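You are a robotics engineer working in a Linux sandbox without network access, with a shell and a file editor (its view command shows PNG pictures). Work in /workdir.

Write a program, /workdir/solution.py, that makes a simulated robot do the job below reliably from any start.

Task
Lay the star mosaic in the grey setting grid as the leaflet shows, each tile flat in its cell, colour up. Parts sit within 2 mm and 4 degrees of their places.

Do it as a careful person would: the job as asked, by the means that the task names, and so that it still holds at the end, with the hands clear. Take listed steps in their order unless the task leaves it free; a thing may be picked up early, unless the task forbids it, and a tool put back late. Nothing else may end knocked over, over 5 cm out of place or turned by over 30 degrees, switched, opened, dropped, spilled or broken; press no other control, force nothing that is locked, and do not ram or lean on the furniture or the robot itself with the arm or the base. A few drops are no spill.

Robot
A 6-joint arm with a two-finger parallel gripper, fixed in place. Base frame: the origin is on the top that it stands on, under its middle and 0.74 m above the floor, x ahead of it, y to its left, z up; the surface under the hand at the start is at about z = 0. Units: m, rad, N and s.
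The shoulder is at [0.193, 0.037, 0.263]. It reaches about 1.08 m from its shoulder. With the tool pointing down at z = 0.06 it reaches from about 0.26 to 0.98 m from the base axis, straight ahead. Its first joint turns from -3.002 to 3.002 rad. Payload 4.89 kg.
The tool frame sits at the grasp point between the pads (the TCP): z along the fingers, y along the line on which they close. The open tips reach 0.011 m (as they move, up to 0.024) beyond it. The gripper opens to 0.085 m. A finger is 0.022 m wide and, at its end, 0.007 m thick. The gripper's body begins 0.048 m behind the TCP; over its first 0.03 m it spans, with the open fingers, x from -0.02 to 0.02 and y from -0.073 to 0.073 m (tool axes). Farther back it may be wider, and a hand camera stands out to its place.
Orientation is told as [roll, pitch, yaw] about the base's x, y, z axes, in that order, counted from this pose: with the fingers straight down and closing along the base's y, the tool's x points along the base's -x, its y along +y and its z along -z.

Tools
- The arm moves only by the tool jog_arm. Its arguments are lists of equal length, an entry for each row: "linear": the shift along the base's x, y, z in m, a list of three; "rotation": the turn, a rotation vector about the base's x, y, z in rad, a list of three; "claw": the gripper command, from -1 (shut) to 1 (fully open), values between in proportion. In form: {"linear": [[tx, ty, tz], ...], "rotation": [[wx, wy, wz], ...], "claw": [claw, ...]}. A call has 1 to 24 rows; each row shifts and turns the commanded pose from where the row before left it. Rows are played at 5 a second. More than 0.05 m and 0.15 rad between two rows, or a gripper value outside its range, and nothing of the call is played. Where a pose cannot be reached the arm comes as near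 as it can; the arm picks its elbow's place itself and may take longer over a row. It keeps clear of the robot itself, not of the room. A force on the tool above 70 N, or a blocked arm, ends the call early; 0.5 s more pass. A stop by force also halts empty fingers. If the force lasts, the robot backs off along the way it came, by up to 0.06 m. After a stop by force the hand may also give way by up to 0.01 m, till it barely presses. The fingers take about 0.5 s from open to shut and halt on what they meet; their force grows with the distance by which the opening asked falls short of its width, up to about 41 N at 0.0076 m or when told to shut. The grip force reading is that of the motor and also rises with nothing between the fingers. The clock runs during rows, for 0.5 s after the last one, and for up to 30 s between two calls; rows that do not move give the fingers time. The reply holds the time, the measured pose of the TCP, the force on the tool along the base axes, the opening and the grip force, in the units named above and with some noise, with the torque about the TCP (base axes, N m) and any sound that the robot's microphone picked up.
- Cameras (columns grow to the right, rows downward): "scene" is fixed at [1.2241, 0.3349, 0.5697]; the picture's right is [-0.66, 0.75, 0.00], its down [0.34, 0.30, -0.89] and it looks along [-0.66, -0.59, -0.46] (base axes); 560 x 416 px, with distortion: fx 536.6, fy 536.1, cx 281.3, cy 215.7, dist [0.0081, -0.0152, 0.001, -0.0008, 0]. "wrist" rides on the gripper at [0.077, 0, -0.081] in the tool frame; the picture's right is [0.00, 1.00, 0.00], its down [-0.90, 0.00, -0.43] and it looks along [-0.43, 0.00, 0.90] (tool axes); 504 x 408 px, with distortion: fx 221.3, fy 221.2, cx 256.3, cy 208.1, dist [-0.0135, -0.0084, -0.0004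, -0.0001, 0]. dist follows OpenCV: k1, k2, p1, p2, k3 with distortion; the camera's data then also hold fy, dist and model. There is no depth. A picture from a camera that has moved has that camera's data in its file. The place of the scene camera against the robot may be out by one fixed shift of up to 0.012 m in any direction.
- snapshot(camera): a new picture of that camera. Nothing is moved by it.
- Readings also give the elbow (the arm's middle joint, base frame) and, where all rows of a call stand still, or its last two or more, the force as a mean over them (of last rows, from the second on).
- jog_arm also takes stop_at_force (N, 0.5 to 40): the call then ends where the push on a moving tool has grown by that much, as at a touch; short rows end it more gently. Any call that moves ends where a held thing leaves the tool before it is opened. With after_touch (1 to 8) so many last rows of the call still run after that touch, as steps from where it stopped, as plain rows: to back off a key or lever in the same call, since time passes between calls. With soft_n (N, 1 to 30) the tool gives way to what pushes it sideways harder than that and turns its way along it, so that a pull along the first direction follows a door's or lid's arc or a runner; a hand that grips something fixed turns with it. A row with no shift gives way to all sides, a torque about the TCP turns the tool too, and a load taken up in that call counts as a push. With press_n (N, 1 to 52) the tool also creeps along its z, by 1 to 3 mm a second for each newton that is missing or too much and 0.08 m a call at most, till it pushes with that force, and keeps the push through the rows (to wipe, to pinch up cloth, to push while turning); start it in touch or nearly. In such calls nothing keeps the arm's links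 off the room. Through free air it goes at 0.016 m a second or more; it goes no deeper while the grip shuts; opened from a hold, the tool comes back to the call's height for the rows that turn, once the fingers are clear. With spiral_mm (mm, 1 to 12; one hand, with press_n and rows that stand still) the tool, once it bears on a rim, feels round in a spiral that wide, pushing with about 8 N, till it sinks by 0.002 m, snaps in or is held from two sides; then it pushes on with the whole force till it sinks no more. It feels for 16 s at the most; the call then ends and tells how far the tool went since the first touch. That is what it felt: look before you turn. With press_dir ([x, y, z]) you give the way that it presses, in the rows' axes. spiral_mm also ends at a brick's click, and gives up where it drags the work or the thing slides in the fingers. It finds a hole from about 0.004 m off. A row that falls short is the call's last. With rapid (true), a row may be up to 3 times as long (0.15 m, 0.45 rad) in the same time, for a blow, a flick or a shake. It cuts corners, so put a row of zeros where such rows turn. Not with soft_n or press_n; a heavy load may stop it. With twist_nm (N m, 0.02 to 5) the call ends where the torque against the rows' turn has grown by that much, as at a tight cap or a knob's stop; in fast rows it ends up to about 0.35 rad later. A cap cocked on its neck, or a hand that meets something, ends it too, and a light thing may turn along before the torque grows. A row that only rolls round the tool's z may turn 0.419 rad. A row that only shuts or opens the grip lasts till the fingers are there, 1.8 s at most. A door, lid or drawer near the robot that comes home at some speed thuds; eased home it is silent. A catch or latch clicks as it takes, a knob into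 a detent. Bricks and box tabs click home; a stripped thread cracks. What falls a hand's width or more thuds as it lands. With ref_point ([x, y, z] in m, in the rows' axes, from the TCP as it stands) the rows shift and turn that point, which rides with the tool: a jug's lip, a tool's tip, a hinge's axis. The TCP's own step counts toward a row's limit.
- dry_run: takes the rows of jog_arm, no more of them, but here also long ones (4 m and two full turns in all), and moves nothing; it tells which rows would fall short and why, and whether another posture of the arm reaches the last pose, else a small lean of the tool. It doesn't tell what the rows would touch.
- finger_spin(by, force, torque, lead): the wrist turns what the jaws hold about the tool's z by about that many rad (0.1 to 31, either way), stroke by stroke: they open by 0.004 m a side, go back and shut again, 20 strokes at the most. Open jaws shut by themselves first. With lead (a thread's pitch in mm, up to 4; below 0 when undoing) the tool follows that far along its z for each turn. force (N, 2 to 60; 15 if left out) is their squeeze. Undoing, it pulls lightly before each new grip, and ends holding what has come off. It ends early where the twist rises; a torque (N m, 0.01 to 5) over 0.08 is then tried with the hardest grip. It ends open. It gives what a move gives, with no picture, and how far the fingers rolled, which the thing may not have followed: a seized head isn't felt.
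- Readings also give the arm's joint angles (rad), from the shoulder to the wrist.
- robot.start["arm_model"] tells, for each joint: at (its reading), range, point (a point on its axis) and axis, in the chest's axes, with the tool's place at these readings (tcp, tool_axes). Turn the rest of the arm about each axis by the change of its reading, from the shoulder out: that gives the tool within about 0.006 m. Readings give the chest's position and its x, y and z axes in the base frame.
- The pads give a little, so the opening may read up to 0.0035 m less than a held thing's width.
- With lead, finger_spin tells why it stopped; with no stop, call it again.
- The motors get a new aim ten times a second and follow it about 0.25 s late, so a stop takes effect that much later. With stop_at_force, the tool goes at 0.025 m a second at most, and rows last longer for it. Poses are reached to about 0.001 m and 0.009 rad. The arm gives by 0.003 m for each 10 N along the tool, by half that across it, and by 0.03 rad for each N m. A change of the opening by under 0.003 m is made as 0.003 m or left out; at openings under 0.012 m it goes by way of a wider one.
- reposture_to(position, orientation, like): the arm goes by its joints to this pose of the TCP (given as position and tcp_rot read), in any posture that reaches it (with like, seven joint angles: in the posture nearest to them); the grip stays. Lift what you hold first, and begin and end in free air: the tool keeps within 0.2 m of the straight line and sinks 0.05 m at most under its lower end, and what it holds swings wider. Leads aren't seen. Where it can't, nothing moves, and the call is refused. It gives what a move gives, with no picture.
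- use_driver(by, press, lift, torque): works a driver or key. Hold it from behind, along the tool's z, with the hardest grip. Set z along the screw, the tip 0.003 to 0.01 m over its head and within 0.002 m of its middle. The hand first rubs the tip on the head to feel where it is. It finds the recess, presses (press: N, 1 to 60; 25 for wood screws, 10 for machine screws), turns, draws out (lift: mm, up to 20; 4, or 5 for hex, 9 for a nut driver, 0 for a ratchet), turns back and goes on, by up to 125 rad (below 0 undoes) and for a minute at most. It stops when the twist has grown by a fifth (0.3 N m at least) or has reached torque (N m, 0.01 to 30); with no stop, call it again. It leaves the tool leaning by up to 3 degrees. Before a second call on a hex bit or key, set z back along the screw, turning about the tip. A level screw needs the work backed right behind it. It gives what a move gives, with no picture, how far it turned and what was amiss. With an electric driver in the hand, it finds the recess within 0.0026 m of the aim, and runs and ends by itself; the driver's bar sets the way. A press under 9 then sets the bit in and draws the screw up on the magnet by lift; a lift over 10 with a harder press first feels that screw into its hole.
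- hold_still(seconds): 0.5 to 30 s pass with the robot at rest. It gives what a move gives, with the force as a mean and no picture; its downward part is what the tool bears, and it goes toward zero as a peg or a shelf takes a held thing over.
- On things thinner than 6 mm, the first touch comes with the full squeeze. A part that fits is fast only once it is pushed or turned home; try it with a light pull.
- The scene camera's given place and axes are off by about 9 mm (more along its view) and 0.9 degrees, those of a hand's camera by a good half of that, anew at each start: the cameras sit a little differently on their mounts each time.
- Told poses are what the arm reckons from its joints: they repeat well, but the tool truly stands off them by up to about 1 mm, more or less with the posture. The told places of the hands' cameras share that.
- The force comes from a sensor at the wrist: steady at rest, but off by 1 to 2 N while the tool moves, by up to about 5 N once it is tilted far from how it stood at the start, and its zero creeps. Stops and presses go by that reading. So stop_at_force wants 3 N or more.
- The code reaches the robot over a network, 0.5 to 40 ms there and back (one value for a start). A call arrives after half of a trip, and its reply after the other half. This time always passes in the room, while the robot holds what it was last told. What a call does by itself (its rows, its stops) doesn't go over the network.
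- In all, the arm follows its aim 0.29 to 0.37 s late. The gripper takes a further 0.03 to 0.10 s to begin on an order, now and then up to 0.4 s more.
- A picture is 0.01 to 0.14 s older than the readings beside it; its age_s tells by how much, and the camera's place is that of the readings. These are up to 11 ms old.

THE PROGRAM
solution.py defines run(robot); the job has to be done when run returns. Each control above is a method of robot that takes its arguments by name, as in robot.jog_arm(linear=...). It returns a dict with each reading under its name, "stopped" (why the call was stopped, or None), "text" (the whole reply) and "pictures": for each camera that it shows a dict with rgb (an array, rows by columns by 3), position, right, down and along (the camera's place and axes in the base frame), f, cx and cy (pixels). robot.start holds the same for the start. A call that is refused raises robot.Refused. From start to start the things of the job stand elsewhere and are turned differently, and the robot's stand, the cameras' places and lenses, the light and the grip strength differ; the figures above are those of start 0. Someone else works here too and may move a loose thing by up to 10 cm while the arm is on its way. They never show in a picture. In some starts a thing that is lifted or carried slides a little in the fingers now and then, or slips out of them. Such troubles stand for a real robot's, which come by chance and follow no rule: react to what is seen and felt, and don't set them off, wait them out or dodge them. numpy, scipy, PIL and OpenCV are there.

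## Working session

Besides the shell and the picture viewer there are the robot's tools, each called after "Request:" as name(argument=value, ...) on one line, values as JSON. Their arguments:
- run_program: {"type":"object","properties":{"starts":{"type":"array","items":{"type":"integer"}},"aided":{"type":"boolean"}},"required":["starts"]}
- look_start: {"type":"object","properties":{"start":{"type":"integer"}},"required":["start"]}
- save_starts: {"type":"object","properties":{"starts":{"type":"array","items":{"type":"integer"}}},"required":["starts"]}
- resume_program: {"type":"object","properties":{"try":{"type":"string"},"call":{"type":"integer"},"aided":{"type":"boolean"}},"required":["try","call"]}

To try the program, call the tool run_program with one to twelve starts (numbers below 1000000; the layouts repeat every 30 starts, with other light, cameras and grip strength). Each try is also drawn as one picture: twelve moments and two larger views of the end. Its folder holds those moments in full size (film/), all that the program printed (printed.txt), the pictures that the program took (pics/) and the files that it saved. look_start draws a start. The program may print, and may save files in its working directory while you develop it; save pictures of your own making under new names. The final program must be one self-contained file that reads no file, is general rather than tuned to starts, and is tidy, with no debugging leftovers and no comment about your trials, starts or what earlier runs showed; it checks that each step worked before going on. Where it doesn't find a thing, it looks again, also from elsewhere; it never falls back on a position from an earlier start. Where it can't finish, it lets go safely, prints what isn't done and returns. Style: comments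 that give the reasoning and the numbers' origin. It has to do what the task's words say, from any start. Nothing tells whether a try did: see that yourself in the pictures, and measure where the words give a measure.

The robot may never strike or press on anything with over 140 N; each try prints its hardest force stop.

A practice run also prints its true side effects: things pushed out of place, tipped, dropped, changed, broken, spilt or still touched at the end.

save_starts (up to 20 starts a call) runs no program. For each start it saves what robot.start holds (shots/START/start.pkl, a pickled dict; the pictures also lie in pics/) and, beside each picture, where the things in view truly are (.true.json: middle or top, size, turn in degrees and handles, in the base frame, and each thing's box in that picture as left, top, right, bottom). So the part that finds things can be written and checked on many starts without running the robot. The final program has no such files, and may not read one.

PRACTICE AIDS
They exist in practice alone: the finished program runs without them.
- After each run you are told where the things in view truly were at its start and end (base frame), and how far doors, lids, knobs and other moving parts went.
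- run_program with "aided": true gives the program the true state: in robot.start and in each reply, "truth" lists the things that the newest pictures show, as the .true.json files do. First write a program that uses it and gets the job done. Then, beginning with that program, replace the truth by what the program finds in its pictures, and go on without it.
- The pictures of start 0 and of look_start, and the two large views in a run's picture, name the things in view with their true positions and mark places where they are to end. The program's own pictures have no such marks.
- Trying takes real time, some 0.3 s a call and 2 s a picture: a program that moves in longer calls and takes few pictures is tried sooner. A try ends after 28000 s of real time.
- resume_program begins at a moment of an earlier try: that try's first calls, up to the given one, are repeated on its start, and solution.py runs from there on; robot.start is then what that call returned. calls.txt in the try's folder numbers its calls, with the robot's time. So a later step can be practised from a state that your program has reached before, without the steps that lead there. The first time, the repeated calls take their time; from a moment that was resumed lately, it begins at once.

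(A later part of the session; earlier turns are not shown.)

```bash
cd /workdir; cat parts/70_scene.py
```

```text
# ---------------------------------------------------------------- looking round
# Leans of the tool for a look, as turns about the line from the robot's column and across it.
# A negative turn across the line points the tool outward, which adds to the reach.
LEANS = [(0, 0), (0, -0.3), (0, 0.3), (0.3, 0), (-0.3, 0),
         (0, -0.6), (0, 0.6), (0.6, 0), (-0.6, 0), (0.45, 0.45), (-0.45, 0.45),
         (0, -0.85), (0, 0.85), (0.35, 0.78), (-0.35, 0.78), (0.6, 0.6), (-0.6, 0.6)]
ROOM_STEP = 0.005
HIGH_LOOK = 0.52            # from this far the whole hand stays above the leaflet's top


def sight_pose(point, distance, axes):
    """The tool's pose that shows `point` in the middle of what the fingers leave free of the
    picture, 0.25 rad from the tool's axis."""
    sight = distance * np.array([-np.sin(0.25), 0, np.cos(0.25)])
    return Pose(axes, point - axes @ (sight + CAMERA_ON_TOOL.p))


class Scene:
    """What is known of the table, and the looks that find it out."""

    def __init__(self, arm):
        self.arm = arm
        self.grid = self.leaflet = None
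        self.floor = FLOOR_Z    # the height of the grid's floor
        self.boards = []        # their corners
        self.laid = []          # (kind, number of the cell)
        self.tiles = []
        self.fallen = set()     # the kinds of which a tile has been lost from the hand
        self.surveys = []
        self.screens = robot_solids(arm.kinematics.shoulder)[:3]   # they hide the table

    def cell(self, kind, index):
        return self.grid @ kind.cells[index]

    def free_cells(self, kind):
        return [index for index in range(4) if (kind, index) not in self.laid]

    def cell_near(self, tile):
        """The number of the free cell that this tile misses by less than 8 mm, or None."""
        for index in self.free_cells(tile.kind):
            cell = self.cell(tile.kind, index)
            over = Pose(levelled(tile.pose).R, at_height(tile.pose.p, cell.p[2]))
            if tile.kind.apart(over, cell) < 0.008 and tile.pose.p[2] < cell.p[2] + 0.012:
                return index
        return None

    def laid_solids(self, only=None):
        return [self.cell(kind, index)(kind.solid) for kind, index in self.laid
                if only in (None, kind)]

    def hidden(self, view, kind):
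        """The pixels in which no loose tile of this kind is to be sought."""
        return grown(view.hand, 2) | view.outline(self.screens + self.laid_solids(kind), 1)

    def tool_axes(self, point, yaws=None, leans=LEANS):
        """Ways to hold the tool over this point: upright first, and with the least turn."""
        if yaws is None:
            yaws = self.arm.aim.yaw + np.radians([180, 225, 135, 270, 90, 315, 45, 0])
        return [turn(turn_z(self.arm.bearing(point)) @ at_height(lean, 0)) @ turn_z(yaw) @ TOOL_DOWN
                for lean, yaw in itertools.product(leans, yaws)]

    def look_at(self, point, distance, yaws=None, leans=LEANS, wanted=None):
        """A view of `point` from the first pose that can be reached and whose line of sight,
        back from the point, is `wanted`; or None."""
        arm = self.arm
        opening = None if len(arm.load) else MAX_OPENING
        postures = [OUTWARD] if arm.posture == OUTWARD else [INWARD] + [OUTWARD] * (not len(arm.load))
        outline = arm.outline(arm.opening)
        # The robot's slab overhangs the table. Sights that pass it with 12 mm to spare go first.
        for margin, axes in itertools.product((0.012, 0), self.tool_axes(point, yaws, leans)):
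            pose = sight_pose(point, distance, axes)
            passing = clearance(np.linspace(point, pose(CAMERA_ON_TOOL.p), 80), [fence(SLAB, 0)])
            if pose(outline)[:, 2].min() < TRAVEL_Z or passing < margin:
                continue
            if wanted and not wanted(unit(pose(CAMERA_ON_TOOL.p) - point)):
                continue
            if any(arm.travel(pose, posture, opening) for posture in postures):
                return arm.look()
        return None

    def lookouts(self, first, further=()):
        """The point `first`, then points that cover all that the arm can reach, nearest first."""
        points = [at_height(self.arm.kinematics.shoulder, 0) + radius * turn_z(bearing)[:, 0]
                  for radius, step in ((0.38, 0.8), (0.78, 0.45))
                  for bearing in step * np.arange(-4, 5) if abs(bearing) < 1.9] + list(further)
        return [at_height(first, 0)] + sorted(points, key=lambda p: np.linalg.norm(p - first))

    def find_grid(self):
        """Seek the grid from the lookouts, at first or after it has been moved."""
        for point in self.lookouts(np.array([0.45, -0.15, 0]) if self.grid is None else self.grid.p):
            view = self.look_at(point, HIGH_LOOK, leans=LEANS[:2])
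            grid = view and search_grid(view, self.laid, np.radians(np.arange(0, 90, 3)))
            if grid is None:
                continue
            if self.grid is not None:
                # Keep the cells' numbers: of the four quarter turns take the nearest.
                twist = turn_of(grid.R @ self.grid.R.T)[2]
                grid = Pose(turn_z(wrap(twist, np.pi / 2)) @ self.grid.R, grid.p)
            if self.refit_grid(view, grid, [], (5, 3, 2), 0.01):
                return view
        raise Stuck("the grid is not to be seen")

    def refit_grid(self, view, grid, solids, reaches, spread):
        """Measure the grid anew in this view, near `grid`. Returns whether it was there."""
        grid = Pose(grid.R, at_height(grid.p, self.floor))
        laid = [(grid @ kind.cells[index])(kind.solid) for kind, index in self.laid]
        hidden = view.hand | view.outline(laid + solids + self.screens)
        grid, share, count = refine_grid(view, grid, hidden, reaches, spread)
        if share < 0.5 or count < 25:
            return False
        self.grid = grid
        return True

    def check_grid(self, view, solids=()):
        """Whether this close view shows the grid where it was; if not, it is sought anew."""
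        if self.refit_grid(view, self.grid, list(solids), (5, 2.5, 1.5), 0.003):
            return True
        dbg("  GRID LOST")  #DEV
        self.find_grid()
        return False

    def find_leaflet(self, views):
        """Find the leaflet, which stands beside the grid and faces it, to 3 cm."""
        guesses = [[*(self.grid.p + away * turn_z(bearing)[:, 1])[:2], bearing + skew]
                   for bearing in np.radians(np.arange(0, 360, 5))
                   for away in (0.16, 0.2, 0.24, 0.28, 0.32) for skew in (-0.3, 0, 0.3)]
        for point in self.lookouts(self.grid.p)[1:5]:
            pose, score = fit_sheet(views, paper, LEAFLET, LEAFLET_LEAN, guesses, 0.012)
            if score > 0.36:
                break
            views += filter(None, [self.look_at(point, HIGH_LOOK, leans=LEANS[:2])])
        self.set_leaflet(pose, 0.03)

    def set_leaflet(self, pose, margin):
        """Its stand fills the space behind it."""
        self.leaflet, sheet = pose, pose(LEAFLET)
        behind = at_height(sheet[2:], 0) - 0.06 * unit(at_height(pose.R[:, 2], 0))
        self.screens[3:] = [np.vstack([sheet, behind])]
        self.arm.fences[4:] = [fence(self.screens[3], margin)]

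    def calibrate(self):
        """Find the camera's mount from views of the empty grid all round, some leaning.
        Returns these views."""
        arm, views = self.arm, []
        yaws = arm.bearing(self.grid.p) + np.linspace(-2.9, 2.3, 7)
        for number, yaw in enumerate(yaws if arm.joints[5] > 0 else yaws[::-1]):
            views += filter(None, [self.look_at(self.grid.p, 0.23, [yaw],
                                                np.roll(LEANS[:5], -number, 0))])
        if len(views) < 3:
            raise Trouble("the grid cannot be seen from enough sides")
        mount, grid, share = calibrate(views, self.grid, arm.mount)
        dbg("calibrated", len(views), "%.2f" % share)  #DEV
        if share < 0.75:
            raise Trouble("the views of the grid do not agree")
        arm.mount, self.grid, self.floor = mount, grid, grid.p[2]
        arm.gains = arm.gains * white_balance(views, self.grid)
        return views

    @property
    def base(self):
        """The grid as two solids: its wooden base, and its plate up to the top of the ribs."""
        return [self.grid(box((-half, half), (-half, half), (-FLOOR_Z, top)))
                for half, top in ((WOOD_HALF, -WOOD_BELOW), (PLATE_HALF, RIB_HIGH))]

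    def over_grid(self, point, margin=0.0):
        return np.abs(self.grid.inverse()(point)[:2]).max() < WOOD_HALF + margin

    def highest_rest(self, point):
        """The highest level on which a loose tile can rest at this point."""
        return FLOOR_Z + TILE_THICK if self.over_grid(point, 0.04) else BOARD_THICK

    def body_maps(self, view, hidden, kind):
        """Laid white tiles would pass for the grey of any other, so they are left out."""
        whites = view.outline(self.laid_solids(WHITE), 1)
        return view.body_maps(kind, hidden | whites, self.base[1])

    def floor_level(self, view, hidden, image):
        """The image's level on the grid's floor, in the square cells that are seen."""
        pixels = view.project(self.grid(np.array([cell.p * [1, 1, 0] for cell in SQUARE.cells])))
        columns, rows = np.int32(pixels[view.shows(pixels, hidden)]).T
        return np.median(cv2.blur(image, (5, 5))[rows, columns]) if len(rows) else np.inf

    def spots(self, view, hidden, image, least, centre, half):
        """The patches in the image that are seen steeply enough and are within reach."""
        return [spot for spot in tile_spots(view, image, least, hidden, centre, half)
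                if np.linalg.norm(view.rise(spot[0])) < 2.2 and np.linalg.norm(spot[0]) < 1.2]

    def face_spots(self, view, hidden, kind, centre, half):
        """Patches of this colour. On the grid a white one has to stand out from the grey
        floor by a sixth or more."""
        image = view.likeness(kind)
        spots = self.spots(view, hidden, image, kind.least, centre, half)
        if kind is not WHITE:
            return spots
        floor = self.floor_level(view, hidden, image)
        return [(point, floor - 0.1 if self.over_grid(point) else low, high)
                for point, low, high in spots if high > floor + 0.15 or not self.over_grid(point)]

    def body_spots(self, view, hidden, maps, centre, half):
        return self.spots(view, hidden, np.ascontiguousarray(maps[..., 0]), 0.75, centre, half)

    def shows_back(self, view, tile):
        """Whether a white tile that lies flat has its grey back up. The green of its face is
        1.2 times the red of wood or more, and 1.8 times that of the table; its back's is about
        1.0 and 1.4 times that. On the grid, the face is a fifth brighter than the floor."""
        kind, hidden = tile.kind, self.hidden(view, tile.kind)
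        columns, rows = np.int32(np.clip(view.project(tile.pose(0.4 * kind.rim)), 0, view.size - 1)).T
        green = np.median(view.rgb[rows, columns, 1])
        if self.over_grid(tile.pose.p):
            return green < 1.2 * self.floor_level(view, hidden, view.rgb[..., 1].copy()) < np.inf
        ring = np.vstack([tile.pose(kind.rim + away * kind.outward) for away in (0.02, 0.03)])
        pixels = view.project(at_height(ring, BOARD_THICK / 2))
        bare = view.shows(pixels, hidden | view.outline(self.solids(), 3))
        columns, rows = np.int32(pixels[bare]).T
        least = view.rgb[rows, columns, 0] * np.where(wood(view)[rows, columns] > 0.5, 1.14, 1.7)
        dbg("   white %.2f" % (green / np.median(least)), len(least))  #DEV
        return len(least) > 8 and green < np.median(least)

    def enter(self, tile):
        """Put a tile on the list, in place of what was known less surely of the same one."""
        known = [other for other in self.tiles if other.kind is tile.kind and other is not tile
                 and (other.covers(tile.pose.p) or tile.covers(other.pose.p))]
        if all(tile.trust >= other.trust for other in known):
            tile.failures = max(other.failures for other in known + [tile])
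            self.tiles = [other for other in self.tiles if other not in known + [tile]] + [tile]

    def note_tiles(self, view, kinds, centre, half):
        """Enter the tiles whose faces this view shows, taking them as flat for now."""
        for kind in kinds:
            hidden, found = self.hidden(view, kind), []
            for spot in self.face_spots(view, hidden, kind, centre, half):
                point, low, high = spot
                if any(tile.covers(point) for tile in found):
                    continue
                pose, score = guess_flat(view, hidden, kind, spot, self.highest_rest(point))
                pose, fit = refine_tile([view], [hidden], kind, pose, LYING / 2, (2, 1.5))
                trust = score * (0.2 + 0.7 * fit) * min(1, (high - low) / 0.6)
                # The grey sides of other tiles get a trust of up to a third as white faces.
                least = 0 if kind is not WHITE else 0.3 if self.over_grid(point) else 0.5
                if score > 0.35 and trust > least:
                    found.append(Tile(kind, levelled(pose), trust))
            for tile in found:
                self.enter(tile)

    def note_bodies(self, view, kind, centre, half):
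        """Enter what this view shows of tiles of this kind that lie some other way up."""
        hidden = self.hidden(view, kind)
        maps = self.body_maps(view, hidden, kind)
        for point, *_ in self.body_spots(view, hidden, maps, centre, half)[:16]:
            if not any(tile.covers(point) for tile in self.tiles if tile.trust > 0.5):
                pose, score = BODIES[kind].guess([view], [maps], point, self.highest_rest(point))
                dbg("   note body %.2f" % score, np.round(point, 3))  #DEV
                if score > 0.55:
                    self.enter(Tile(kind, pose, 0.7 * score))

    def measurements(self, tile, views):
        """Poses that these views give for the tile, the likeliest first, each with the number
        of views that agree on it. If the tile has been moved, they are of others near by."""
        kind, view = tile.kind, views[-1]
        hiddens = [self.hidden(each, kind) for each in views]
        # The outline of a white face is less telling, as it lacks a hue.
        good_fit = 0.85 if kind is WHITE and not self.over_grid(tile.pose.p) else 0.8
        if tile.trust == 1 and (len(views) > 1 or self.over_grid(tile.pose.p)):
            pose, fit, count = settle_tile(views, hiddens, kind, tile.pose)
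            dbg("   follow %.2f" % fit, count, "tilt %.0f" % np.degrees(pose.tilt))  #DEV
            if fit > good_fit and count >= min(2, len(views)):
                yield pose, count
        maps = [self.body_maps(each, hidden, kind) for each, hidden in zip(views, hiddens)]
        middle = tile.solid.mean(0)
        others = [other for other in self.tiles if other is not tile and other.trust > 0.5]
        tries = [(spot, True) for spot in self.face_spots(view, hiddens[-1], kind, middle, 0.16)]
        tries += [(spot, False) for spot in self.body_spots(view, hiddens[-1], maps[-1], middle, 0.16)]
        tries = [(spot, coloured) for spot, coloured in tries if tile.covers(spot[0]) or not any(
            other.covers(spot[0]) for other in others if other.kind is kind or not coloured)]
        tries.sort(key=lambda entry: np.linalg.norm(entry[0][0] - middle) - 0.03 * entry[1])
        for spot, coloured in tries[:5]:
            point, highest = spot[0], self.highest_rest(spot[0])
            face, fit, count = (measure_face(views, hiddens, kind, spot, highest) if coloured
                                else (None, 0, 0))
            if fit > good_fit:
                yield face, count
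            # Views from before the tile was found elsewhere may not show it.
            showing = [entry for entry in zip(views, hiddens, maps) if entry[0] is view
                       or entry[0].shows(entry[0].project(point[None]), entry[1], 20)[0]]
            pose, score = measure_body(*zip(*showing), kind, point, highest)
            if score > (0.45 if len(showing) > 1 else 0.52):
                yield pose, len(showing)
            if fit > good_fit - 0.15 and face.tilt < 0.01:
                yield face, count

    def measure(self, tile, views):
        """Measure the tile in these views. Returns the number of those that agree on it."""
        for pose, count in self.measurements(tile, views):
            tile.pose, tile.trust = pose, 1.0
            self.enter(tile)
            if tile.kind is WHITE:
                # Of a white tile only the brightness tells face from back, and only if level.
                if pose.R[2, 2] < -0.3:
                    tile.pose = pose @ WHITE.turned_over
                if tile.flat and WHITE in self.fallen and self.shows_back(views[-1], tile):
                    tile.pose = tile.pose @ WHITE.turned_over
            return count
        return 0

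    def survey(self):
        """Look over the boards, which lie on either side of the grid, along the leaflet."""
        self.boards = []
        for side in (1, -1):
            point = at_height(self.grid.p + side * 0.3 * self.leaflet.R[:, 0], 0)
            view = self.look_at(point, 0.45)
            if view:
                self.surveys.append(view)
                self.note_tiles(view, KINDS, point, 0.42)
                guesses = [(point + shift)[:2].tolist() + [self.leaflet.yaw]
                           for shift in box(*[np.linspace(-0.16, 0.16, 21)] * 2, (0,))]
                pose, score = fit_sheet([view], wood, BOARD, np.eye(3), guesses, 0.005,
                                        self.screens + self.base)
                dbg("board %.2f" % score, np.round(pose.p[:2], 3))  #DEV
                self.boards += [pose(BOARD)] if score > 0.25 else []

    def measure_leaflet(self, views):
        """With the calibrated camera the leaflet is found to 5 mm."""
        guess = [*self.leaflet.p[:2], self.leaflet.yaw]
        self.set_leaflet(fit_sheet(views, paper, LEAFLET, LEAFLET_LEAN, [guess], 0.003)[0], 0.008)

    def solids(self, without=None):
        """The grid, the laid tiles and those of the loose ones that are surely there."""
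        return self.base + self.laid_solids() + [
            tile.solid for tile in self.tiles if tile is not without and tile.trust > 0.5]

    def ways_out(self, tile):
        """Shifts that slide this tile into the open, the best first. It is kept from running
        into anything, and from going up onto a board."""
        middle, shoulder = tile.solid.mean(0), self.arm.kinematics.shoulder
        rim = at_height(np.vstack([tile.solid, tile.pose(tile.kind.rim[::2])]), 0)
        shifts = np.array([[length * turn_z(heading)[:, 0] for length in np.arange(0, 0.25, 0.01)]
                           for heading in self.grid.yaw + np.radians(np.arange(0, 360, 7.5))])
        blocked, room = 0, 0.05
        for number, solid in enumerate(self.boards + self.solids(tile) + self.screens):
            planes = fence(prism(solid, -1, 1), 0)
            if solid[:, 2].max() < middle[2] + 0.004 and clearance(middle[None], [planes]) < 0:
                continue        # the tile lies on this one
            gaps = ((shifts[:, :, None] + rim) @ planes[:, :3].T + planes[:, 3]).max(3).min(2)
            # The pose is 2 mm unsure, and what overlaps from the start does no harm.
            blocked = np.maximum(blocked, np.minimum(gaps[:, :1], 0) - 0.002 - gaps)
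            room = np.minimum(room, gaps + 0.04 * (number < len(self.boards)))
        reach = np.linalg.norm((middle + shifts - shoulder)[..., :2], axis=2)
        chance = np.random.default_rng(tile.failures).random((len(shifts), 1))
        costs = (8 * np.maximum.accumulate(blocked, 1) - room + 0.12 * np.linalg.norm(shifts, axis=2)
                 + 0.3 * np.maximum(np.abs(reach - 0.5) - 0.25, 0) + 0.003 * tile.failures * chance)
        # One shift for each heading, of 2 cm or more.
        best = 2 + costs[:, 2:].argmin(1)
        order = np.argsort(costs[np.arange(len(best)), best])
        return shifts[order, best[order]]

    def room(self):
        """A lattice of points on the table, and how far each is from anything but bare wood."""
        free = False
        for view in self.surveys:
            hidden = view.hand | view.outline(self.screens, 4)
            rgb, valid, world = view.from_above(cv2.GaussianBlur(view.rgb, (0, 0), 1.5), hidden,
                                                self.grid.p, 0.6, ROOM_STEP, 0.0)
            # Table and wood are brown, unlike the floor of the room; any edge shows in the hue.
            hue = rgb / (rgb.sum(2, keepdims=True) + 25)
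            uneven = cv2.morphologyEx(hue, cv2.MORPH_GRADIENT, np.ones((3, 3))).max(2) > 0.02
            free = free | valid & ~uneven & (hue[..., 0] - hue[..., 1] > 0.035)
        free = np.uint8(free & (np.abs(self.grid.inverse()(world)[..., :2]).max(2) > WOOD_HALF))
        for tile in self.tiles:
            if tile.trust > 0.3:
                corners = (tile.solid - world[0, 0])[:, :2] / ROOM_STEP
                cv2.fillConvexPoly(free, cv2.convexHull(np.int32(np.rint(corners))), 0)
        free[[0, -1]] = free[:, [0, -1]] = 0
        return world, ROOM_STEP * cv2.distanceTransform(free, cv2.DIST_L2, 5)

    def free_places(self, rim, start):
        """Points and turns at which a shape with this rim has 20 mm of room all round, which
        the fingers need. They lie well inside the upright tool's reach of 0.28 to 0.94 m from
        the robot's column, and come in the order of the detour between `start` and the grid.
        Last come those behind the leaflet, and those so far round that the elbow nears the pole."""
        world, room = self.room()
        points = world[::5, ::5].reshape(-1, 3)
        reach = np.linalg.norm((points - self.arm.kinematics.shoulder)[:, :2], axis=1)
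        points = points[(reach > 0.36) & (reach < 0.82)]
        behind = (points - self.leaflet.p) @ self.leaflet.R[:, 2] < 0.03
        far_round = points[:, 0] < self.arm.kinematics.shoulder[0] + 0.05
        detour = (np.linalg.norm(points - start, axis=1) + 0.6 * behind + 0.3 * far_round
                  + 1.2 * np.linalg.norm(points - self.grid.p, axis=1))
        places = []
        for yaw in np.radians(np.arange(-180, 180, 30)):
            at = np.float32((points[:, None] + rim @ turn_z(yaw).T - world[0, 0]) / ROOM_STEP)
            least = cv2.remap(room, at[..., 0], at[..., 1], cv2.INTER_LINEAR).min(1)
            # Up to 15 mm more room is worth a detour.
            costs = detour + 0.03 * abs(yaw) - 10 * np.minimum(least, 0.035)
            places += [(costs[k], points[k], yaw) for k in np.flatnonzero(least > 0.02)]
        return [place[1:] for place in sorted(places, key=lambda place: place[0])]
```

```bash
cd /workdir; cat parts/50_arm.py; cat exp6.py exp7.py exp8.py
```

```text
# ---------------------------------------------------------------- moving
class Trouble(Exception):
    """A step did not work out; the hand is safe and the step may be tried anew."""


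class Stuck(Exception):
    """The job cannot be carried on."""


# Whatever travels stays this high: the laid tiles reach 41 mm, a stray one on them 57 mm.
TRAVEL_Z = 0.062
# The hand behind the fingers (body, camera and the box opposite it), as seen in pictures.
# The points are 2 cm apart, so that no edge of the leaflet gets far between them.
HAND_BULK = np.vstack([
    box(np.linspace(-0.04, 0.04, 5), np.linspace(-0.05, 0.05, 6), np.linspace(-0.16, -0.08, 5)),
    box(np.linspace(-0.068, 0.1, 9), (-0.016, 0.016), (-0.062, -0.08, -0.1))])
JOINT_RADIUS, ELBOW_RADIUS = 0.06, 0.08
# Parts of the robot's stand, as measured in pictures, and places from which to see under it.
SLAB = box((-0.2, 0.16), (-0.21, 0.14), (0.07, 0.10))
POLE = box((-0.16, -0.07), (-0.19, -0.1), (0.1, 1.5))
UNDER_SLAB = at_height([(0.02, -0.18), (0.13, -0.15), (0.13, 0.08), (0.05, 0.12)], 0.02)
ROW_GRAIN = np.array([1e-4] * 3 + [np.radians(0.01)] * 3)   # the robot rounds each row to this


def fence(corners, margin):
    """The planes that bound a convex solid, moved outward by `margin`."""
    return ConvexHull(corners).equations - [0, 0, 0, margin]


def clearance(points, fences):
    """No more than the points' least distance from these solids; negative inside one."""
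    return min((points @ planes[:, :3].T + planes[:, 3]).max(1).min() for planes in fences)


def robot_solids(shoulder):
    """The robot's pedestal, the slab on it, its column and the pole behind that."""
    ring = np.array([turn_z(k * np.pi / 6)[:, 0] for k in range(12)])
    column = at_height(shoulder, 0.1) + 0.075 * ring
    return [np.vstack([0.11 * ring, 0.11 * ring + 0.07 * UP]),
            SLAB, np.vstack([column, column + 0.24 * UP]), POLE]


class Arm:
    """The robot with its newest readings. Rows add up on the commanded pose, so that is
    kept track of as `aim`; `arrived` is where the last journey ended. `load` holds the corners of a carried tile, in the tool frame.
    On its way, all of the hand and its load stay above `level`."""

    def __init__(self, robot):
        self.robot = robot
        self.kinematics = Kinematics(robot.start)
        self.fences = [fence(solid, 0.005) for solid in robot_solids(self.kinematics.shoulder)]
        self.mount, self.gains = np.zeros(6), np.ones(3)
        self.load, self.level = np.zeros((0, 3)), TRAVEL_Z
        self.asked = MAX_OPENING
        self.note(robot.start)
        self.aim, self.arrived, self.landings = self.pose, self.pose, 1

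    def note(self, reading):
        self.reading = reading
        self.pose = tool_pose(reading)
        self.opening = reading["gripper_width"]
        self.force = np.array(reading["wrist_force"])
        self.joints = np.array(reading["joint angles"])[self.kinematics.used]
        self.posture = OUTWARD if self.joints[4] > 0 else INWARD

    def bearing(self, point):
        return np.arctan2(*(point - self.kinematics.shoulder)[1::-1])

    def look(self):
        picture = self.robot.snapshot(camera="wrist")["pictures"]["wrist"]
        return View(picture, self.reading, self.mount, self.gains)

    def rows(self, poses, step, swing=0.13):
        """Shifts and turns, no larger than `step` and `swing`, that lead through `poses`."""
        rows = []
        for before, after in zip(poses, poses[1:]):
            change = np.r_[after.p - before.p, turn_of(after.R @ before.R.T)]
            count = int(max(np.linalg.norm(change[:3]) / step,
                            np.linalg.norm(change[3:]) / swing)) + 1
            rows += [change / count] * count
        return np.array(rows)

    def arguments(self, rows):
        return dict(linear=rows[:, :3].tolist(), rotation=rows[:, 3:].tolist(),
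                    claw=[2 * self.asked / MAX_OPENING - 1] * len(rows))

    def play(self, rows, opening=None, **options):
        """Returns whether the arm was stopped, or fell short."""
        if opening is not None:
            self.asked = float(np.clip(opening, 0, MAX_OPENING))
        rows = np.diff(np.rint(np.cumsum(rows, 0) / ROW_GRAIN), axis=0, prepend=0) * ROW_GRAIN
        # A last row at rest lets the arm, which follows 0.35 s late, settle for the readings.
        rows = np.vstack([rows, np.zeros(6)])
        for first in range(0, len(rows), 24):
            self.note(self.robot.jog_arm(**self.arguments(rows[first:first + 24]), **options))
            if self.reading["stopped"]:
                break
        for row in rows:
            self.aim = Pose(turn(row[3:]) @ self.aim.R, self.aim.p + row[:3])
        off = self.aim.inverse() @ self.pose
        stopped = bool(self.reading["stopped"]) or np.linalg.norm(off.p) > 0.005
        # After a stop only the readings tell the commanded pose. The joints' dead band puts
        # each landing up to 0.5 mm beside it, so the landings since then are averaged.
        self.landings = 1 if stopped or "press_n" in options else min(self.landings + 1, 8)
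        self.aim = self.aim.nudged(np.r_[turn_of(off.R), off.p] / self.landings)
        return stopped

    def move(self, poses, opening=None, step=0.045):
        """Go through `poses` in straight lines."""
        if self.play(self.rows([self.aim] + poses, step), opening):
            raise Trouble(f"the arm did not get through: {self.reading['stopped']}")

    def feel(self, target, opening=None, slow=0.012):
        """Go to `target`, the last `slow` of the way in 2 mm rows, which stop gently.
        Returns whether it touched something, with 4 N, twice the sensor's error in motion."""
        way = target.p - self.aim.p
        near = target.shifted(-unit(way) * min(slow, np.linalg.norm(way)))
        rows = np.vstack([self.rows([self.aim, near], 0.02), self.rows([near, target], 0.002)])
        return self.play(rows, opening, stop_at_force=4)

    def rise(self, first=0.0):
        """Go up to the level of travel: by `first` straight up, then back along the tool's
        axis, and straight up again where the arm cannot go farther back. If neither will do,
        it leaves by the way it came."""
        start, outline = self.aim.shifted(first * UP), self.outline(self.opening)
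        height = max(0, self.level - start(outline)[:, 2].min())
        for share in (1, 0.6, 0.3, 0):
            corner = start.shifted(share * height * start.R[:, 2] / start.R[2, 2])
            path = [start, corner, corner.shifted((1 - share) * height * UP)]
            if start.tilt < 0.05 or height < 0.002 or (
                    all(self.clear_joints(pose, self.posture, outline) is not None for pose in path[1:])
                    and self.in_reach(path, ())):
                break
        else:
            back = self.arrived.shifted(max(0, self.level - self.arrived(outline)[:, 2].min()) * UP)
            path = [start, start.shifted(height / 2 * UP), back]
        self.move(path, step=0.02)

    def grip(self, opening):
        self.move([self.aim], opening)

    def outline(self, opening):
        parts = hand_boxes(opening)
        between = [(link[:-4] + link[4:]) / 2 for link in parts[2:]]
        return np.vstack(parts + between + [HAND_BULK, self.load])

    def clear_joints(self, pose, posture, outline, margin=0.0):
        """The joint angles for this pose if the arm can stand there, else None."""
        solution = self.kinematics.solve(pose, posture)
        if solution is None or not self.kinematics.allows(solution[0]):
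            return None
        joints, (elbow, *wrist) = solution
        links = np.vstack([np.linspace(elbow, wrist[0], 5), wrist])
        if (clearance(pose(outline), self.fences) > margin
                and clearance(links, self.fences) > JOINT_RADIUS
                and clearance(elbow[None], self.fences) > ELBOW_RADIUS
                and links[:, 2].min() > TRAVEL_Z + JOINT_RADIUS):
            return joints
        return None

    def in_reach(self, path, then):
        """The robot's own word on this path, which also covers its links meeting each other."""
        picked = [path[k] for k in np.unique(np.linspace(0, len(path) - 1, 12).astype(int))]
        rows = self.rows([self.aim, *picked, *then], 1.0, 2.0)
        return "fall short" not in self.robot.dry_run(**self.arguments(rows))["text"]

    def paths(self, target, outline):
        """Clear paths to `target` in the present posture, the lowest first. They follow the
        joints' straight line, so the wrist unwinds within its range, but at a set height."""
        ends = [self.kinematics.solve(pose, self.posture) for pose in (self.aim, target)]
        first, last = (self.joints if end is None else end[0] for end in ends)
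        count = int(max(np.abs(last - first).max() / 0.11,
                        np.linalg.norm(target.p - self.aim.p) / 0.035)) + 1
        shares = np.arange(1, count + 1) / count
        poses = [self.kinematics.pose_at(first + share * (last - first)) for share in shares]
        # The path keeps 12 mm more room than it must, if it can. Where the arm has been
        # stopped outside its own bounds, it has two steps to get back into them.
        room = min(clearance(pose(outline), self.fences) for pose in (self.aim, target)) - 0.002
        checked = 1 if self.clear_joints(self.aim, self.posture, outline, room) is not None else 3
        for margin, floor in itertools.product((0.012, 0), (self.level, 0.12, 0.2, 0.31)):
            path = []
            for share, pose in zip(np.r_[0, shares], [self.aim] + poses):
                z = max(self.aim.p[2] + share * (target.p[2] - self.aim.p[2]),
                        floor - (outline @ pose.R[2]).min())
                path.append(Pose(pose.R, at_height(pose.p, z)))
            if all(self.clear_joints(pose, self.posture, outline, min(margin, room)) is not None
                   for pose in path[checked:]):
                # The arm cuts corners, so it rests a row where the path turns up or down.
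                rise = [path[0]] * 2 if path[0].p[2] > self.aim.p[2] + 0.004 else []
                sink = [path[-1], target] if path[-1].p[2] > target.p[2] + 0.004 else []
                yield rise + path[1:] + sink

    def travel(self, target, posture, opening=None, then=()):
        """Go to `target` by a clear path, provided that the poses `then` can follow it.
        Returns whether there was such a path."""
        outline = self.outline(self.opening if opening is None else opening)
        if any(self.clear_joints(pose, posture, outline) is None for pose in (target, *then)):
            return False
        if posture != self.posture and not self.change_posture(posture):
            return False
        for path in itertools.islice(self.paths(target, outline), 2):
            if self.in_reach(path, then):
                self.move(path, opening)
                self.arrived = target
                return True
        return False

    def change_posture(self, posture):
        """Fold the wrist over at the nearest place where its swing is clear of everything."""
        outline = self.outline(self.opening)
        places = [(bearing, radius) for bearing in np.arange(-1.4, 1.41, 0.2)
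                  for radius in (0.36, 0.44)]
        for bearing, radius in sorted(places, key=lambda place: abs(place[0] - self.joints[0])):
            point = at_height(self.kinematics.shoulder, 0.2) + radius * turn_z(bearing)[:, 0]
            poses = [Pose(turn_z(bearing - side * np.pi / 2) @ TOOL_DOWN, point)
                     for side in (self.posture, posture)]
            first, last = (self.clear_joints(pose, side, outline)
                           for pose, side in zip(poses, (self.posture, posture)))
            if first is None or last is None:
                continue
            swing = [self.kinematics.pose_at(joints) for joints in np.linspace(first, last, 13)]
            if min(clearance(pose(outline), self.fences) for pose in swing) < 0.03:
                continue
            if not self.travel(poses[0], self.posture):
                continue
            try:
                self.note(self.robot.reposture_to(
                    position=point.tolist(), like=self.kinematics.as_read(last),
                    orientation=Rotation.from_matrix(poses[1].R @ TOOL_DOWN).as_euler("xyz").tolist()))
            except self.robot.Refused:
                continue
            self.aim, self.landings = self.pose, 1
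            return self.posture == posture
        return False


# ---- practice only: let go of tiles on the way, to test the recovery
_move = Arm.move
def _dropping(self, poses, opening=None, step=0.045):
    if not hasattr(self, "rng"):
        self.rng = np.random.default_rng(int(self.robot.start["pictures"]["wrist"]["rgb"].sum()))
    if len(self.load) and step == 0.045 and len(poses) > 3 and self.rng.random() < 0.3:
        rows = self.rows([self.aim] + poses, step)
        k = int(self.rng.integers(0, len(rows) - 2))
        if k and self.play(rows[:k], opening):
            raise Trouble(f"the arm did not get through: {self.reading['stopped']}")
        args = self.arguments(rows[k:k + 3])
        args["claw"] = args["claw"][:1] + [min(1.0, args["claw"][0] + 0.4)] * (len(args["claw"]) - 1)
        self.note(self.robot.jog_arm(**args))
        self.aim, self.landings = self.pose, 1
        self.grip(self.asked)
        raise Trouble("TEST DROP at %s" % np.round(self.pose.p, 3))
    _move(self, poses, opening, step)
Arm.move = _dropping


# ---- practice only: roll tiles over the wrong way and let the job right them
def _lay_all(self):
    scene = self.scene
    for kind in (KINDS[0], KINDS[4], KINDS[2], KINDS[3], KINDS[1]):
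        scene.fallen.add(kind)
        tile, troubled, lie = None, False, True
        for n in range(6):
            try:
                if troubled:
                    self.recover(); troubled = False
                if tile is None or tile not in scene.tiles:
                    tile, view = self.find(kind)
                else:
                    view = self.study(tile)
                    if view is None:
                        dbg("  GONE"); break
                up = tile.pose.R[2, 2]
                dbg("STATE", kind.name, "tilt %.0f" % np.degrees(angle_of(up)), np.round(tile.pose.p, 3), "t=%.0f" % self.arm.reading["t"])
                if up < -0.9 or n >= 2:
                    lie = False
                if up > 0.9 and not lie:
                    break
                if lie:
                    tile.pose = tile.pose @ kind.turned_over
                if not (grasp := self.stand_over(tile)):
                    self.drag(tile); continue
                self.pick(tile, grasp, view)
                self.park()
            except Trouble as trouble:
                dbg("TROUBLE", trouble); troubled = True
            except (TypeError, ValueError, IndexError, AttributeError, NameError, cv2.error):
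                import traceback; dbg("TROUBLE BUG", traceback.format_exc()[-700:]); troubled = True
        if troubled:
            self.recover()
Job.lay_all = _lay_all


# ---- practice only: let go of tiles on the way, to test the recovery
_move = Arm.move
def _dropping(self, poses, opening=None, step=0.045):
    if not hasattr(self, "rng"):
        self.rng = np.random.default_rng(int(self.robot.start["pictures"]["wrist"]["rgb"].sum()))
    if len(self.load) and step == 0.045 and len(poses) > 3 and self.rng.random() < self.drop_rate:
        rows = self.rows([self.aim] + poses, step)
        k = int(self.rng.integers(0, len(rows) - 2))
        if k and self.play(rows[:k], opening):
            raise Trouble(f"the arm did not get through: {self.reading['stopped']}")
        args = self.arguments(rows[k:k + 3])
        args["claw"] = args["claw"][:1] + [min(1.0, args["claw"][0] + 0.4)] * (len(args["claw"]) - 1)
        self.note(self.robot.jog_arm(**args))
        self.aim, self.landings = self.pose, 1
        self.grip(self.asked)
        raise Trouble("TEST DROP at %s" % np.round(self.pose.p, 3))
    _move(self, poses, opening, step)
Arm.move = _dropping


# ---- practice only: roll tiles over the wrong way and let the job right them
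def _lay_all(self):
    scene = self.scene
    for kind in (KINDS[0], KINDS[4], KINDS[2], KINDS[3], KINDS[1]):
        scene.fallen.add(kind)
        tile, troubled, lie = None, False, True
        for n in range(6):
            try:
                if troubled:
                    self.recover(); troubled = False
                if tile is None or tile not in scene.tiles:
                    tile, view = self.find(kind)
                else:
                    view = self.study(tile)
                    if view is None:
                        dbg("  GONE"); break
                up = tile.pose.R[2, 2]
                dbg("STATE", kind.name, "tilt %.0f" % np.degrees(angle_of(up)), np.round(tile.pose.p, 3), "t=%.0f" % self.arm.reading["t"])
                if up < -0.9 or n >= 2:
                    lie = False
                if up > 0.9 and not lie:
                    break
                if lie:
                    tile.pose = tile.pose @ kind.turned_over
                if not (grasp := self.stand_over(tile)):
                    self.drag(tile); continue
                self.pick(tile, grasp, view)
                self.park()
            except Trouble as trouble:
                dbg("TROUBLE", trouble); troubled = True
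            except (TypeError, ValueError, IndexError, AttributeError, NameError, cv2.error):
                import traceback; dbg("TROUBLE BUG", traceback.format_exc()[-700:]); troubled = True
        if troubled:
            self.recover()


_plain_lay_all = Job.lay_all
def _either(self):
    which = int(self.arm.robot.start["pictures"]["wrist"]["rgb"].astype(int).sum()) % 2
    dbg("EXPERIMENT", which)
    self.arm.drop_rate = 0.2 * which
    (_plain_lay_all if which else _lay_all)(self)
Job.lay_all = _either
```

```bash
cd /workdir; for s in 150 155 156 158 160 163 164 165; do echo "== $s"; grep -h "STATE\|TROUBLE\|park\|GONE\|drag" runs/023_start$s/dbg.txt | cut -c1-90 | sed 's/STATE //; s/\[.*\]//' | tr '\n' '|' | tr -s ' '; echo; done
```

```text
== 150
TROUBLE the floor of the grid cannot be touched|blue diamond tilt 0 t=179| park True -1.5 tilt 60 face 82 |blue diamond tilt 90 t=218| park True 0.2 tilt 45 face 45 R|blue diamond tilt 180 t=252| park True -1.6 tilt 60 face 90 |blue diamond tilt 86 t=289| park True -3.0 tilt 45 face 45 R|blue diamond tilt 0 t=323|green bar tilt 0 t=338| park True -0.6 tilt 54 face 126 R|green bar tilt 0 t=388| park True -0.4 tilt 54 face 126 R|green bar tilt 0 t=431|white triangle tilt 0 t=436| park True -2.1 tilt 52 face 90 |white triangle tilt 90 t=475| park True -0.1 tilt 45 face 45 R|white triangle tilt 180 t=521| park True -1.9 tilt 52 face 90 |white triangle tilt 90 t=555| park True -0.4 tilt 45 face 45 R|white triangle tilt 0 t=586|red square tilt 0 t=599| park True 0.0 tilt 52 face 90 |red square tilt 88 t=646| park True -0.8 tilt 52 face 30 |red square tilt 180 t=688| park True 1.1 tilt 52 face 90 |red square tilt 88 t=729| park True -0.3 tilt 52 face 30 |red square tilt 0 t=757|yellow diamond tilt 0 t=766| park True -1.5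 tilt 60 face 82 |yellow diamond tilt 90 t=807| park True 0.3 tilt 45 face 45 R|yellow diamond tilt 169 t=848| park True -0.8 tilt 60 face 90 |yellow diamond tilt 89 t=892| park True -0.1 tilt 45 face 45 R|yellow diamond tilt 0 t=927|
== 155
blue diamond tilt 0 t=74| park True -1.7 tilt 60 face 82 |blue diamond tilt 90 t=111| park True 0.4 tilt 45 face 45 R|blue diamond tilt 180 t=146| park True -1.1 tilt 60 face 90 |blue diamond tilt 90 t=182| park True -0.9 tilt 45 face 45 R|blue diamond tilt 0 t=217|green bar tilt 0 t=222| park True -0.5 tilt 54 face 126 R|green bar tilt 0 t=267| park True -0.4 tilt 54 face 126 R|green bar tilt 0 t=302|white triangle tilt 12 t=310| park True -1.5 tilt 52 face 90 |white triangle tilt 90 t=349| park True 8.9 tilt 45 face 45 R|white triangle tilt 180 t=396| park True 7.8 tilt 52 face 90 |white triangle tilt 91 t=430| park True 8.0 tilt 45 face 45 R|white triangle tilt 0 t=460|red square tilt 0 t=478| park True 1.1 tilt 52 face 90 |red square tilt 90 t=516| park True -0.2 tilt 52 face 30 |red square tilt 180 t=550| park True 0.5 tilt 52 face 90 |red square tilt 90 t=588| park True -0.2 tilt 52 face 30 |red square tilt 0 t=614|yellow diamond tilt 0 t=616| park True 7.6 tilt 60 face 82 |yellow diamond tilt 90 t=655| park True -0.1 tilt 45 face 45 R|yellow diamond tilt 180 t=696| park True -1.2 tilt 60 face 90 |yellow diamond tilt 90 t=733| park True -3.3 tilt 45 face 45 R|yellow diamond tilt 0 t=766|
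== 156
TROUBLE the floor of the grid cannot be touched|blue diamond tilt 0 t=178| park True -1.5 tilt 60 face 82 |blue diamond tilt 90 t=213| park True -0.0 tilt 45 face 45 R|blue diamond tilt 180 t=248| park True -2.2 tilt 60 face 90 |blue diamond tilt 89 t=286| park True -0.4 tilt 45 face 45 R|blue diamond tilt 0 t=319|green bar tilt 0 t=325| park True -0.6 tilt 54 face 126 R|green bar tilt 0 t=370| park True -0.6 tilt 54 face 126 R|green bar tilt 0 t=417|white triangle tilt 0 t=421| park True 0.4 tilt 52 face 90 |white triangle tilt 90 t=458| park True 0.2 tilt 45 face 45 R|white triangle tilt 180 t=492| park True -1.3 tilt 52 face 90 |white triangle tilt 85 t=529| park True -1.5 tilt 45 face 45 R|white triangle tilt 0 t=570|red square tilt 0 t=574| park True 0.4 tilt 45 face 90 |red square tilt 90 t=614| park True -0.4 tilt 52 face 30 |red square tilt 180 t=651| park True 0.0 tilt 52 face 90 |red square tilt 90 t=690| park True -1.0 tilt 52 face 30 |red square tilt 0 t=718|yellow diamond tilt 0 t=722| park True 6.4 tilt 60 face 82 |yellow diamond tilt 90 t=762| park True -0.0 tilt 45 face 45 R|yellow diamond tilt 170 t=800| park True -0.1 tilt 60 face 90 |yellow diamond tilt 88 t=836| park True -1.1 tilt 45 face 45 R|yellow diamond tilt 0 t=866|
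== 158
blue diamond tilt 0 t=76| park True -1.8 tilt 60 face 83 |blue diamond tilt 90 t=119| park True -0.0 tilt 45 face 45 R|blue diamond tilt 180 t=156| park True -0.7 tilt 0 face 150 |blue diamond tilt 180 t=187| park True -1.5 tilt 0 face 150 |blue diamond tilt 180 t=214| park True -2.2 tilt 60 face 90 |blue diamond tilt 89 t=254| park True -0.5 tilt 45 face 45 R|green bar tilt 0 t=289| park True -0.7 tilt 54 face 126 R|green bar tilt 9 t=337|TROUBLE a finger met something beside the green bar|green bar tilt 0 t=353|white triangle tilt 0 t=356| park True -2.6 tilt 52 face 90 |white triangle tilt 87 t=395| park True 0.7 tilt 45 face 45 R|white triangle tilt 180 t=444| park True -2.4 tilt 52 face 90 |white triangle tilt 90 t=478| park True -1.0 tilt 45 face 45 R|white triangle tilt 0 t=510|red square tilt 13 t=555| park True -0.7 tilt 52 face 82 |red square tilt 88 t=612| park True -0.9 tilt 52 face 30 |red square tilt 180 t=650| park True 0.0 tilt 52 face 90 |red square tilt 88 t=684| park True 0.2 tilt 52 face 30 |red square tilt 0 t=710|yellow diamond tilt 0 t=714| park True -3.0 tilt 60 face 90 |yellow diamond tilt 90 t=751| park True 0.1 tilt 45 face 45 R|yellow diamond tilt 167 t=785| park True -0.1 tilt 60 face 90 |yellow diamond tilt 88 t=820| park True -1.8 tilt 45 face 45 R|yellow diamond tilt 0 t=851|
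== 160
blue diamond tilt 0 t=90| park True 2.5 tilt 60 face 82 |blue diamond tilt 90 t=124| park True 0.1 tilt 45 face 45 R|blue diamond tilt 180 t=161| park True -0.6 tilt 60 face 90 |blue diamond tilt 88 t=195| park True -2.9 tilt 45 face 45 R|blue diamond tilt 0 t=225|green bar tilt 0 t=228|TROUBLE there is no place to put the green bar down|TROUBLE there is no place to put the green bar down|TROUBLE there is no place to put the green bar down|TROUBLE there is no place to put the green bar down|TROUBLE there is no place to put the green bar down|TROUBLE there is no place to put the green bar down|
== 163
blue diamond tilt 0 t=76| park True 0.6 tilt 60 face 82 |blue diamond tilt 90 t=114| park True 0.2 tilt 45 face 45 R|blue diamond tilt 180 t=151| park True -1.9 tilt 60 face 90 |blue diamond tilt 87 t=192| park True -3.5 tilt 45 face 45 R|blue diamond tilt 0 t=223|green bar tilt 14 t=244| park True 1.1 tilt 54 face 126 R|green bar tilt 0 t=292| park True -0.7 tilt 54 face 126 R|green bar tilt 0 t=339|white triangle tilt 0 t=343| park True -3.3 tilt 52 face 90 |white triangle tilt 90 t=378| park True -0.4 tilt 45 face 45 R|white triangle tilt 180 t=423| park True -2.0 tilt 52 face 90 |white triangle tilt 92 t=460| park True -1.9 tilt 45 face 45 R|white triangle tilt 0 t=493|red square tilt 0 t=502| park True -0.1 tilt 52 face 90 |red square tilt 90 t=548| park True -0.2 tilt 52 face 30 |red square tilt 180 t=585| park True 0.6 tilt 52 face 90 |red square tilt 90 t=619| park True -0.1 tilt 52 face 30 |red square tilt 0 t=644|yellow diamond tilt 0 t=648| park True -1.4 tilt 60 face 82 |yellow diamond tilt 90 t=682| park True 0.1 tilt 45 face 45 R|yellow diamond tilt 180 t=717| park True -0.3 tilt 60 face 90 |yellow diamond tilt 87 t=756| park True -2.1 tilt 45 face 45 R|yellow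 diamond tilt 0 t=789|
== 164
blue diamond tilt 0 t=52| park True 6.5 tilt 60 face 83 |blue diamond tilt 90 t=89| park True 2.3 tilt 45 face 45 R|blue diamond tilt 180 t=133|TROUBLE the arm did not get through: stopped in row 6: the held thing left the tool; the c|blue diamond tilt 166 t=155| park True -1.2 tilt 60 face 90 |blue diamond tilt 89 t=194| park True -0.9 tilt 45 face 45 R|blue diamond tilt 0 t=226|green bar tilt 0 t=230|TROUBLE there is no place to put the green bar down| park True -1.2 tilt 54 face 126 R|green bar tilt 3 t=282|TROUBLE there is no place to put the green bar down| park True -0.6 tilt 54 face 126 R|green bar tilt 0 t=343|white triangle tilt 0 t=346| park True 7.4 tilt 52 face 90 |white triangle tilt 90 t=391| park True -0.5 tilt 45 face 45 R|white triangle tilt 180 t=430| park True -2.1 tilt 52 face 90 |white triangle tilt 93 t=474| park True -1.7 tilt 45 face 45 R|white triangle tilt 0 t=516|red square tilt 1 t=526| park True 8.8 tilt 45 face 82 |red square tilt 89 t=557| park True 0.6 tilt 52 face 30 |red square tilt 180 t=592| park True 0.2 tilt 52 face 90 |red square tilt 89 t=631| park True -0.5 tilt 52 face 30 |red square tilt 0 t=659|yellow diamond tilt 0 t=662| park True -1.6 tilt 60 face 82 |yellow diamond tilt 90 t=701| park True -0.4 tilt 45 face 45 R|yellow diamond tilt 169 t=752| park True -2.2 tilt 60 face 90 |yellow diamond tilt 88 t=787|TROUBLE the arm did not get through: stopped in row 7: the held thing left the tool; the c|yellow diamond tilt 169 t=818| park True -3.2 tilt 60 face 75 |yellow diamond tilt 88 t=853| park True -1.6 tilt 45 face 45 R|
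== 165
blue diamond tilt 0 t=91| park True -1.7 tilt 60 face 82 |blue diamond tilt 90 t=126| park True -0.0 tilt 45 face 45 R|blue diamond tilt 180 t=160| park True -0.7 tilt 0 face 150 |blue diamond tilt 180 t=189| park True -1.8 tilt 60 face 90 |blue diamond tilt 88 t=223|TROUBLE the arm did not get through: stopped in row 6: the held thing left the tool; the c|blue diamond tilt 90 t=242| park True -1.6 tilt 45 face 45 R|green bar tilt 0 t=273| park True -0.9 tilt 54 face 126 R|green bar tilt 0 t=333| park True -0.4 tilt 54 face 126 R|green bar tilt 0 t=373|white triangle tilt 0 t=376| park True -3.7 tilt 52 face 90 |white triangle tilt 90 t=414| park True -0.5 tilt 45 face 45 R|white triangle tilt 180 t=449| park True -2.6 tilt 52 face 90 |white triangle tilt 90 t=485| park True -1.6 tilt 45 face 45 R|white triangle tilt 0 t=522|red square tilt 0 t=526|TROUBLE the arm did not get through: stopped in row 6: the held thing left the tool; the c|red square tilt 0 t=545| park True 10.0 tilt 45 face 82 |red square tilt 89 t=576| park True -2.2 tilt 52 face 30 |red square tilt 0 t=605|yellow diamond tilt 0 t=610| park True -1.5 tilt 60 face 90 |yellow diamond tilt 90 t=642| park True 0.8 tilt 45 face 45 R|yellow diamond tilt 167 t=678|TROUBLE the arm did not get through: stopped in row 6: the held thing left the tool; the c|yellow diamond tilt 180 t=706| park True -2.3 tilt 60 face 90 |yellow diamond tilt 88 t=739| park True -1.2 tilt 45 face 45 R|yellow diamond tilt 0 t=771|
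```

```bash
cd /workdir; for s in 150 156; do head -12 runs/023_start$s/dbg.txt | cut -c1-150; grep -n -i "force\|70" runs/023_start$s/calls.txt | grep -v "stop_at_force" | head -5; done; ls runs/023_start156; cat t_calls.py
```

```text
calibrated 7 0.98
TROUBLE the floor of the grid cannot be touched
calibrated 7 0.97
gauge 0.08 level 23.8
board 0.76 [ 0.21  -0.379]
board 0.73 [ 0.789 -0.381]
mount [-0.0003  0.0007  0.0076  0.0026 -0.0001  0.0025] [ 0.4989 -0.4046  0.0236] [ 0.0039  0.0025 -0.002 ]
[[0.8, 0.72, 0.77, 0.82], [0.68, 0.72, 0.66, 0.68], [0.8, 0.73, 0.81, 0.85], [0.8, 0.83, 0.8, 0.65], [0.69, 0.73, 0.8, 0.82]]
EXPERIMENT 0
blue diamond at [ 0.687 -0.259  0.026] t=174 f0 0.82
   try 1.00 0.95 1 tilt 0 low 8.6
STATE blue diamond tilt 0 [ 0.685 -0.26   0.025] t=179
70:70 114.7 s snapshot
170:170 282.5 s jog_arm
210:210 370.7 s jog_arm
211:211 370.7 s dry_run
270:270 498.3 s jog_arm
calibrated 7 0.98
TROUBLE the floor of the grid cannot be touched
calibrated 7 0.98
gauge -0.73 level 23.8
board 0.78 [ 0.209 -0.379]
board 0.76 [ 0.789 -0.383]
mount [ 0.0041  0.0017 -0.0122 -0.0049 -0.0013 -0.0013] [ 0.5117 -0.3148  0.0243] [6.7000e-03 5.0000e-04 1.4943e+00]
[[0.81, 0.8, 0.83, 0.66], [0.67, 0.74, 0.82, 0.74], [0.79, 0.85], [0.83, 0.77, 0.85, 0.58], [0.82, 0.83, 0.64, 0.83]]
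EXPERIMENT 0
blue diamond at [ 0.759 -0.482  0.022] t=172 f0 0.83
   try 1.00 0.98 1 tilt 0 low 8.3
STATE blue diamond tilt 0 [ 0.757 -0.48   0.024] t=178
70:70 108.3 s snapshot
167:167 270.7 s jog_arm
170:170 277.6 s jog_arm
218:218 370.0 s dry_run
265:265 470.4 s jog_arm
calls.txt
dbg.txt
film
film.png
log.pkl
pics
printed.txt
solution.py
"""t_calls.py tag t0 t1: the calls in that time"""
import sys,replay,numpy as np
log=replay.load(sys.argv[1]); t0,t1=float(sys.argv[2]),float(sys.argv[3]); t=0
for i,(n,kw,r) in enumerate(log):
    if n=='mark': continue
    if 't' in r: t=r['t']
    if t0<=t<=t1:
        if n=='jog_arm':
            L=np.array(kw['linear']); print(i,'%.1f'%t,'jog',len(L),np.round(L.sum(0)*1000,1),{k:v for k,v in kw.items() if k not in('linear','rotation','claw')},'->',np.round(r['position'],4),np.round(r['tcp_rot'],2),'F',r['wrist_force'],'w',r['gripper_width'],str(r['stopped'])[:100])
        elif n=='dry_run': print(i,'dry',r['text'][:150].replace('\n',' '))
        else: print(i,n)
```

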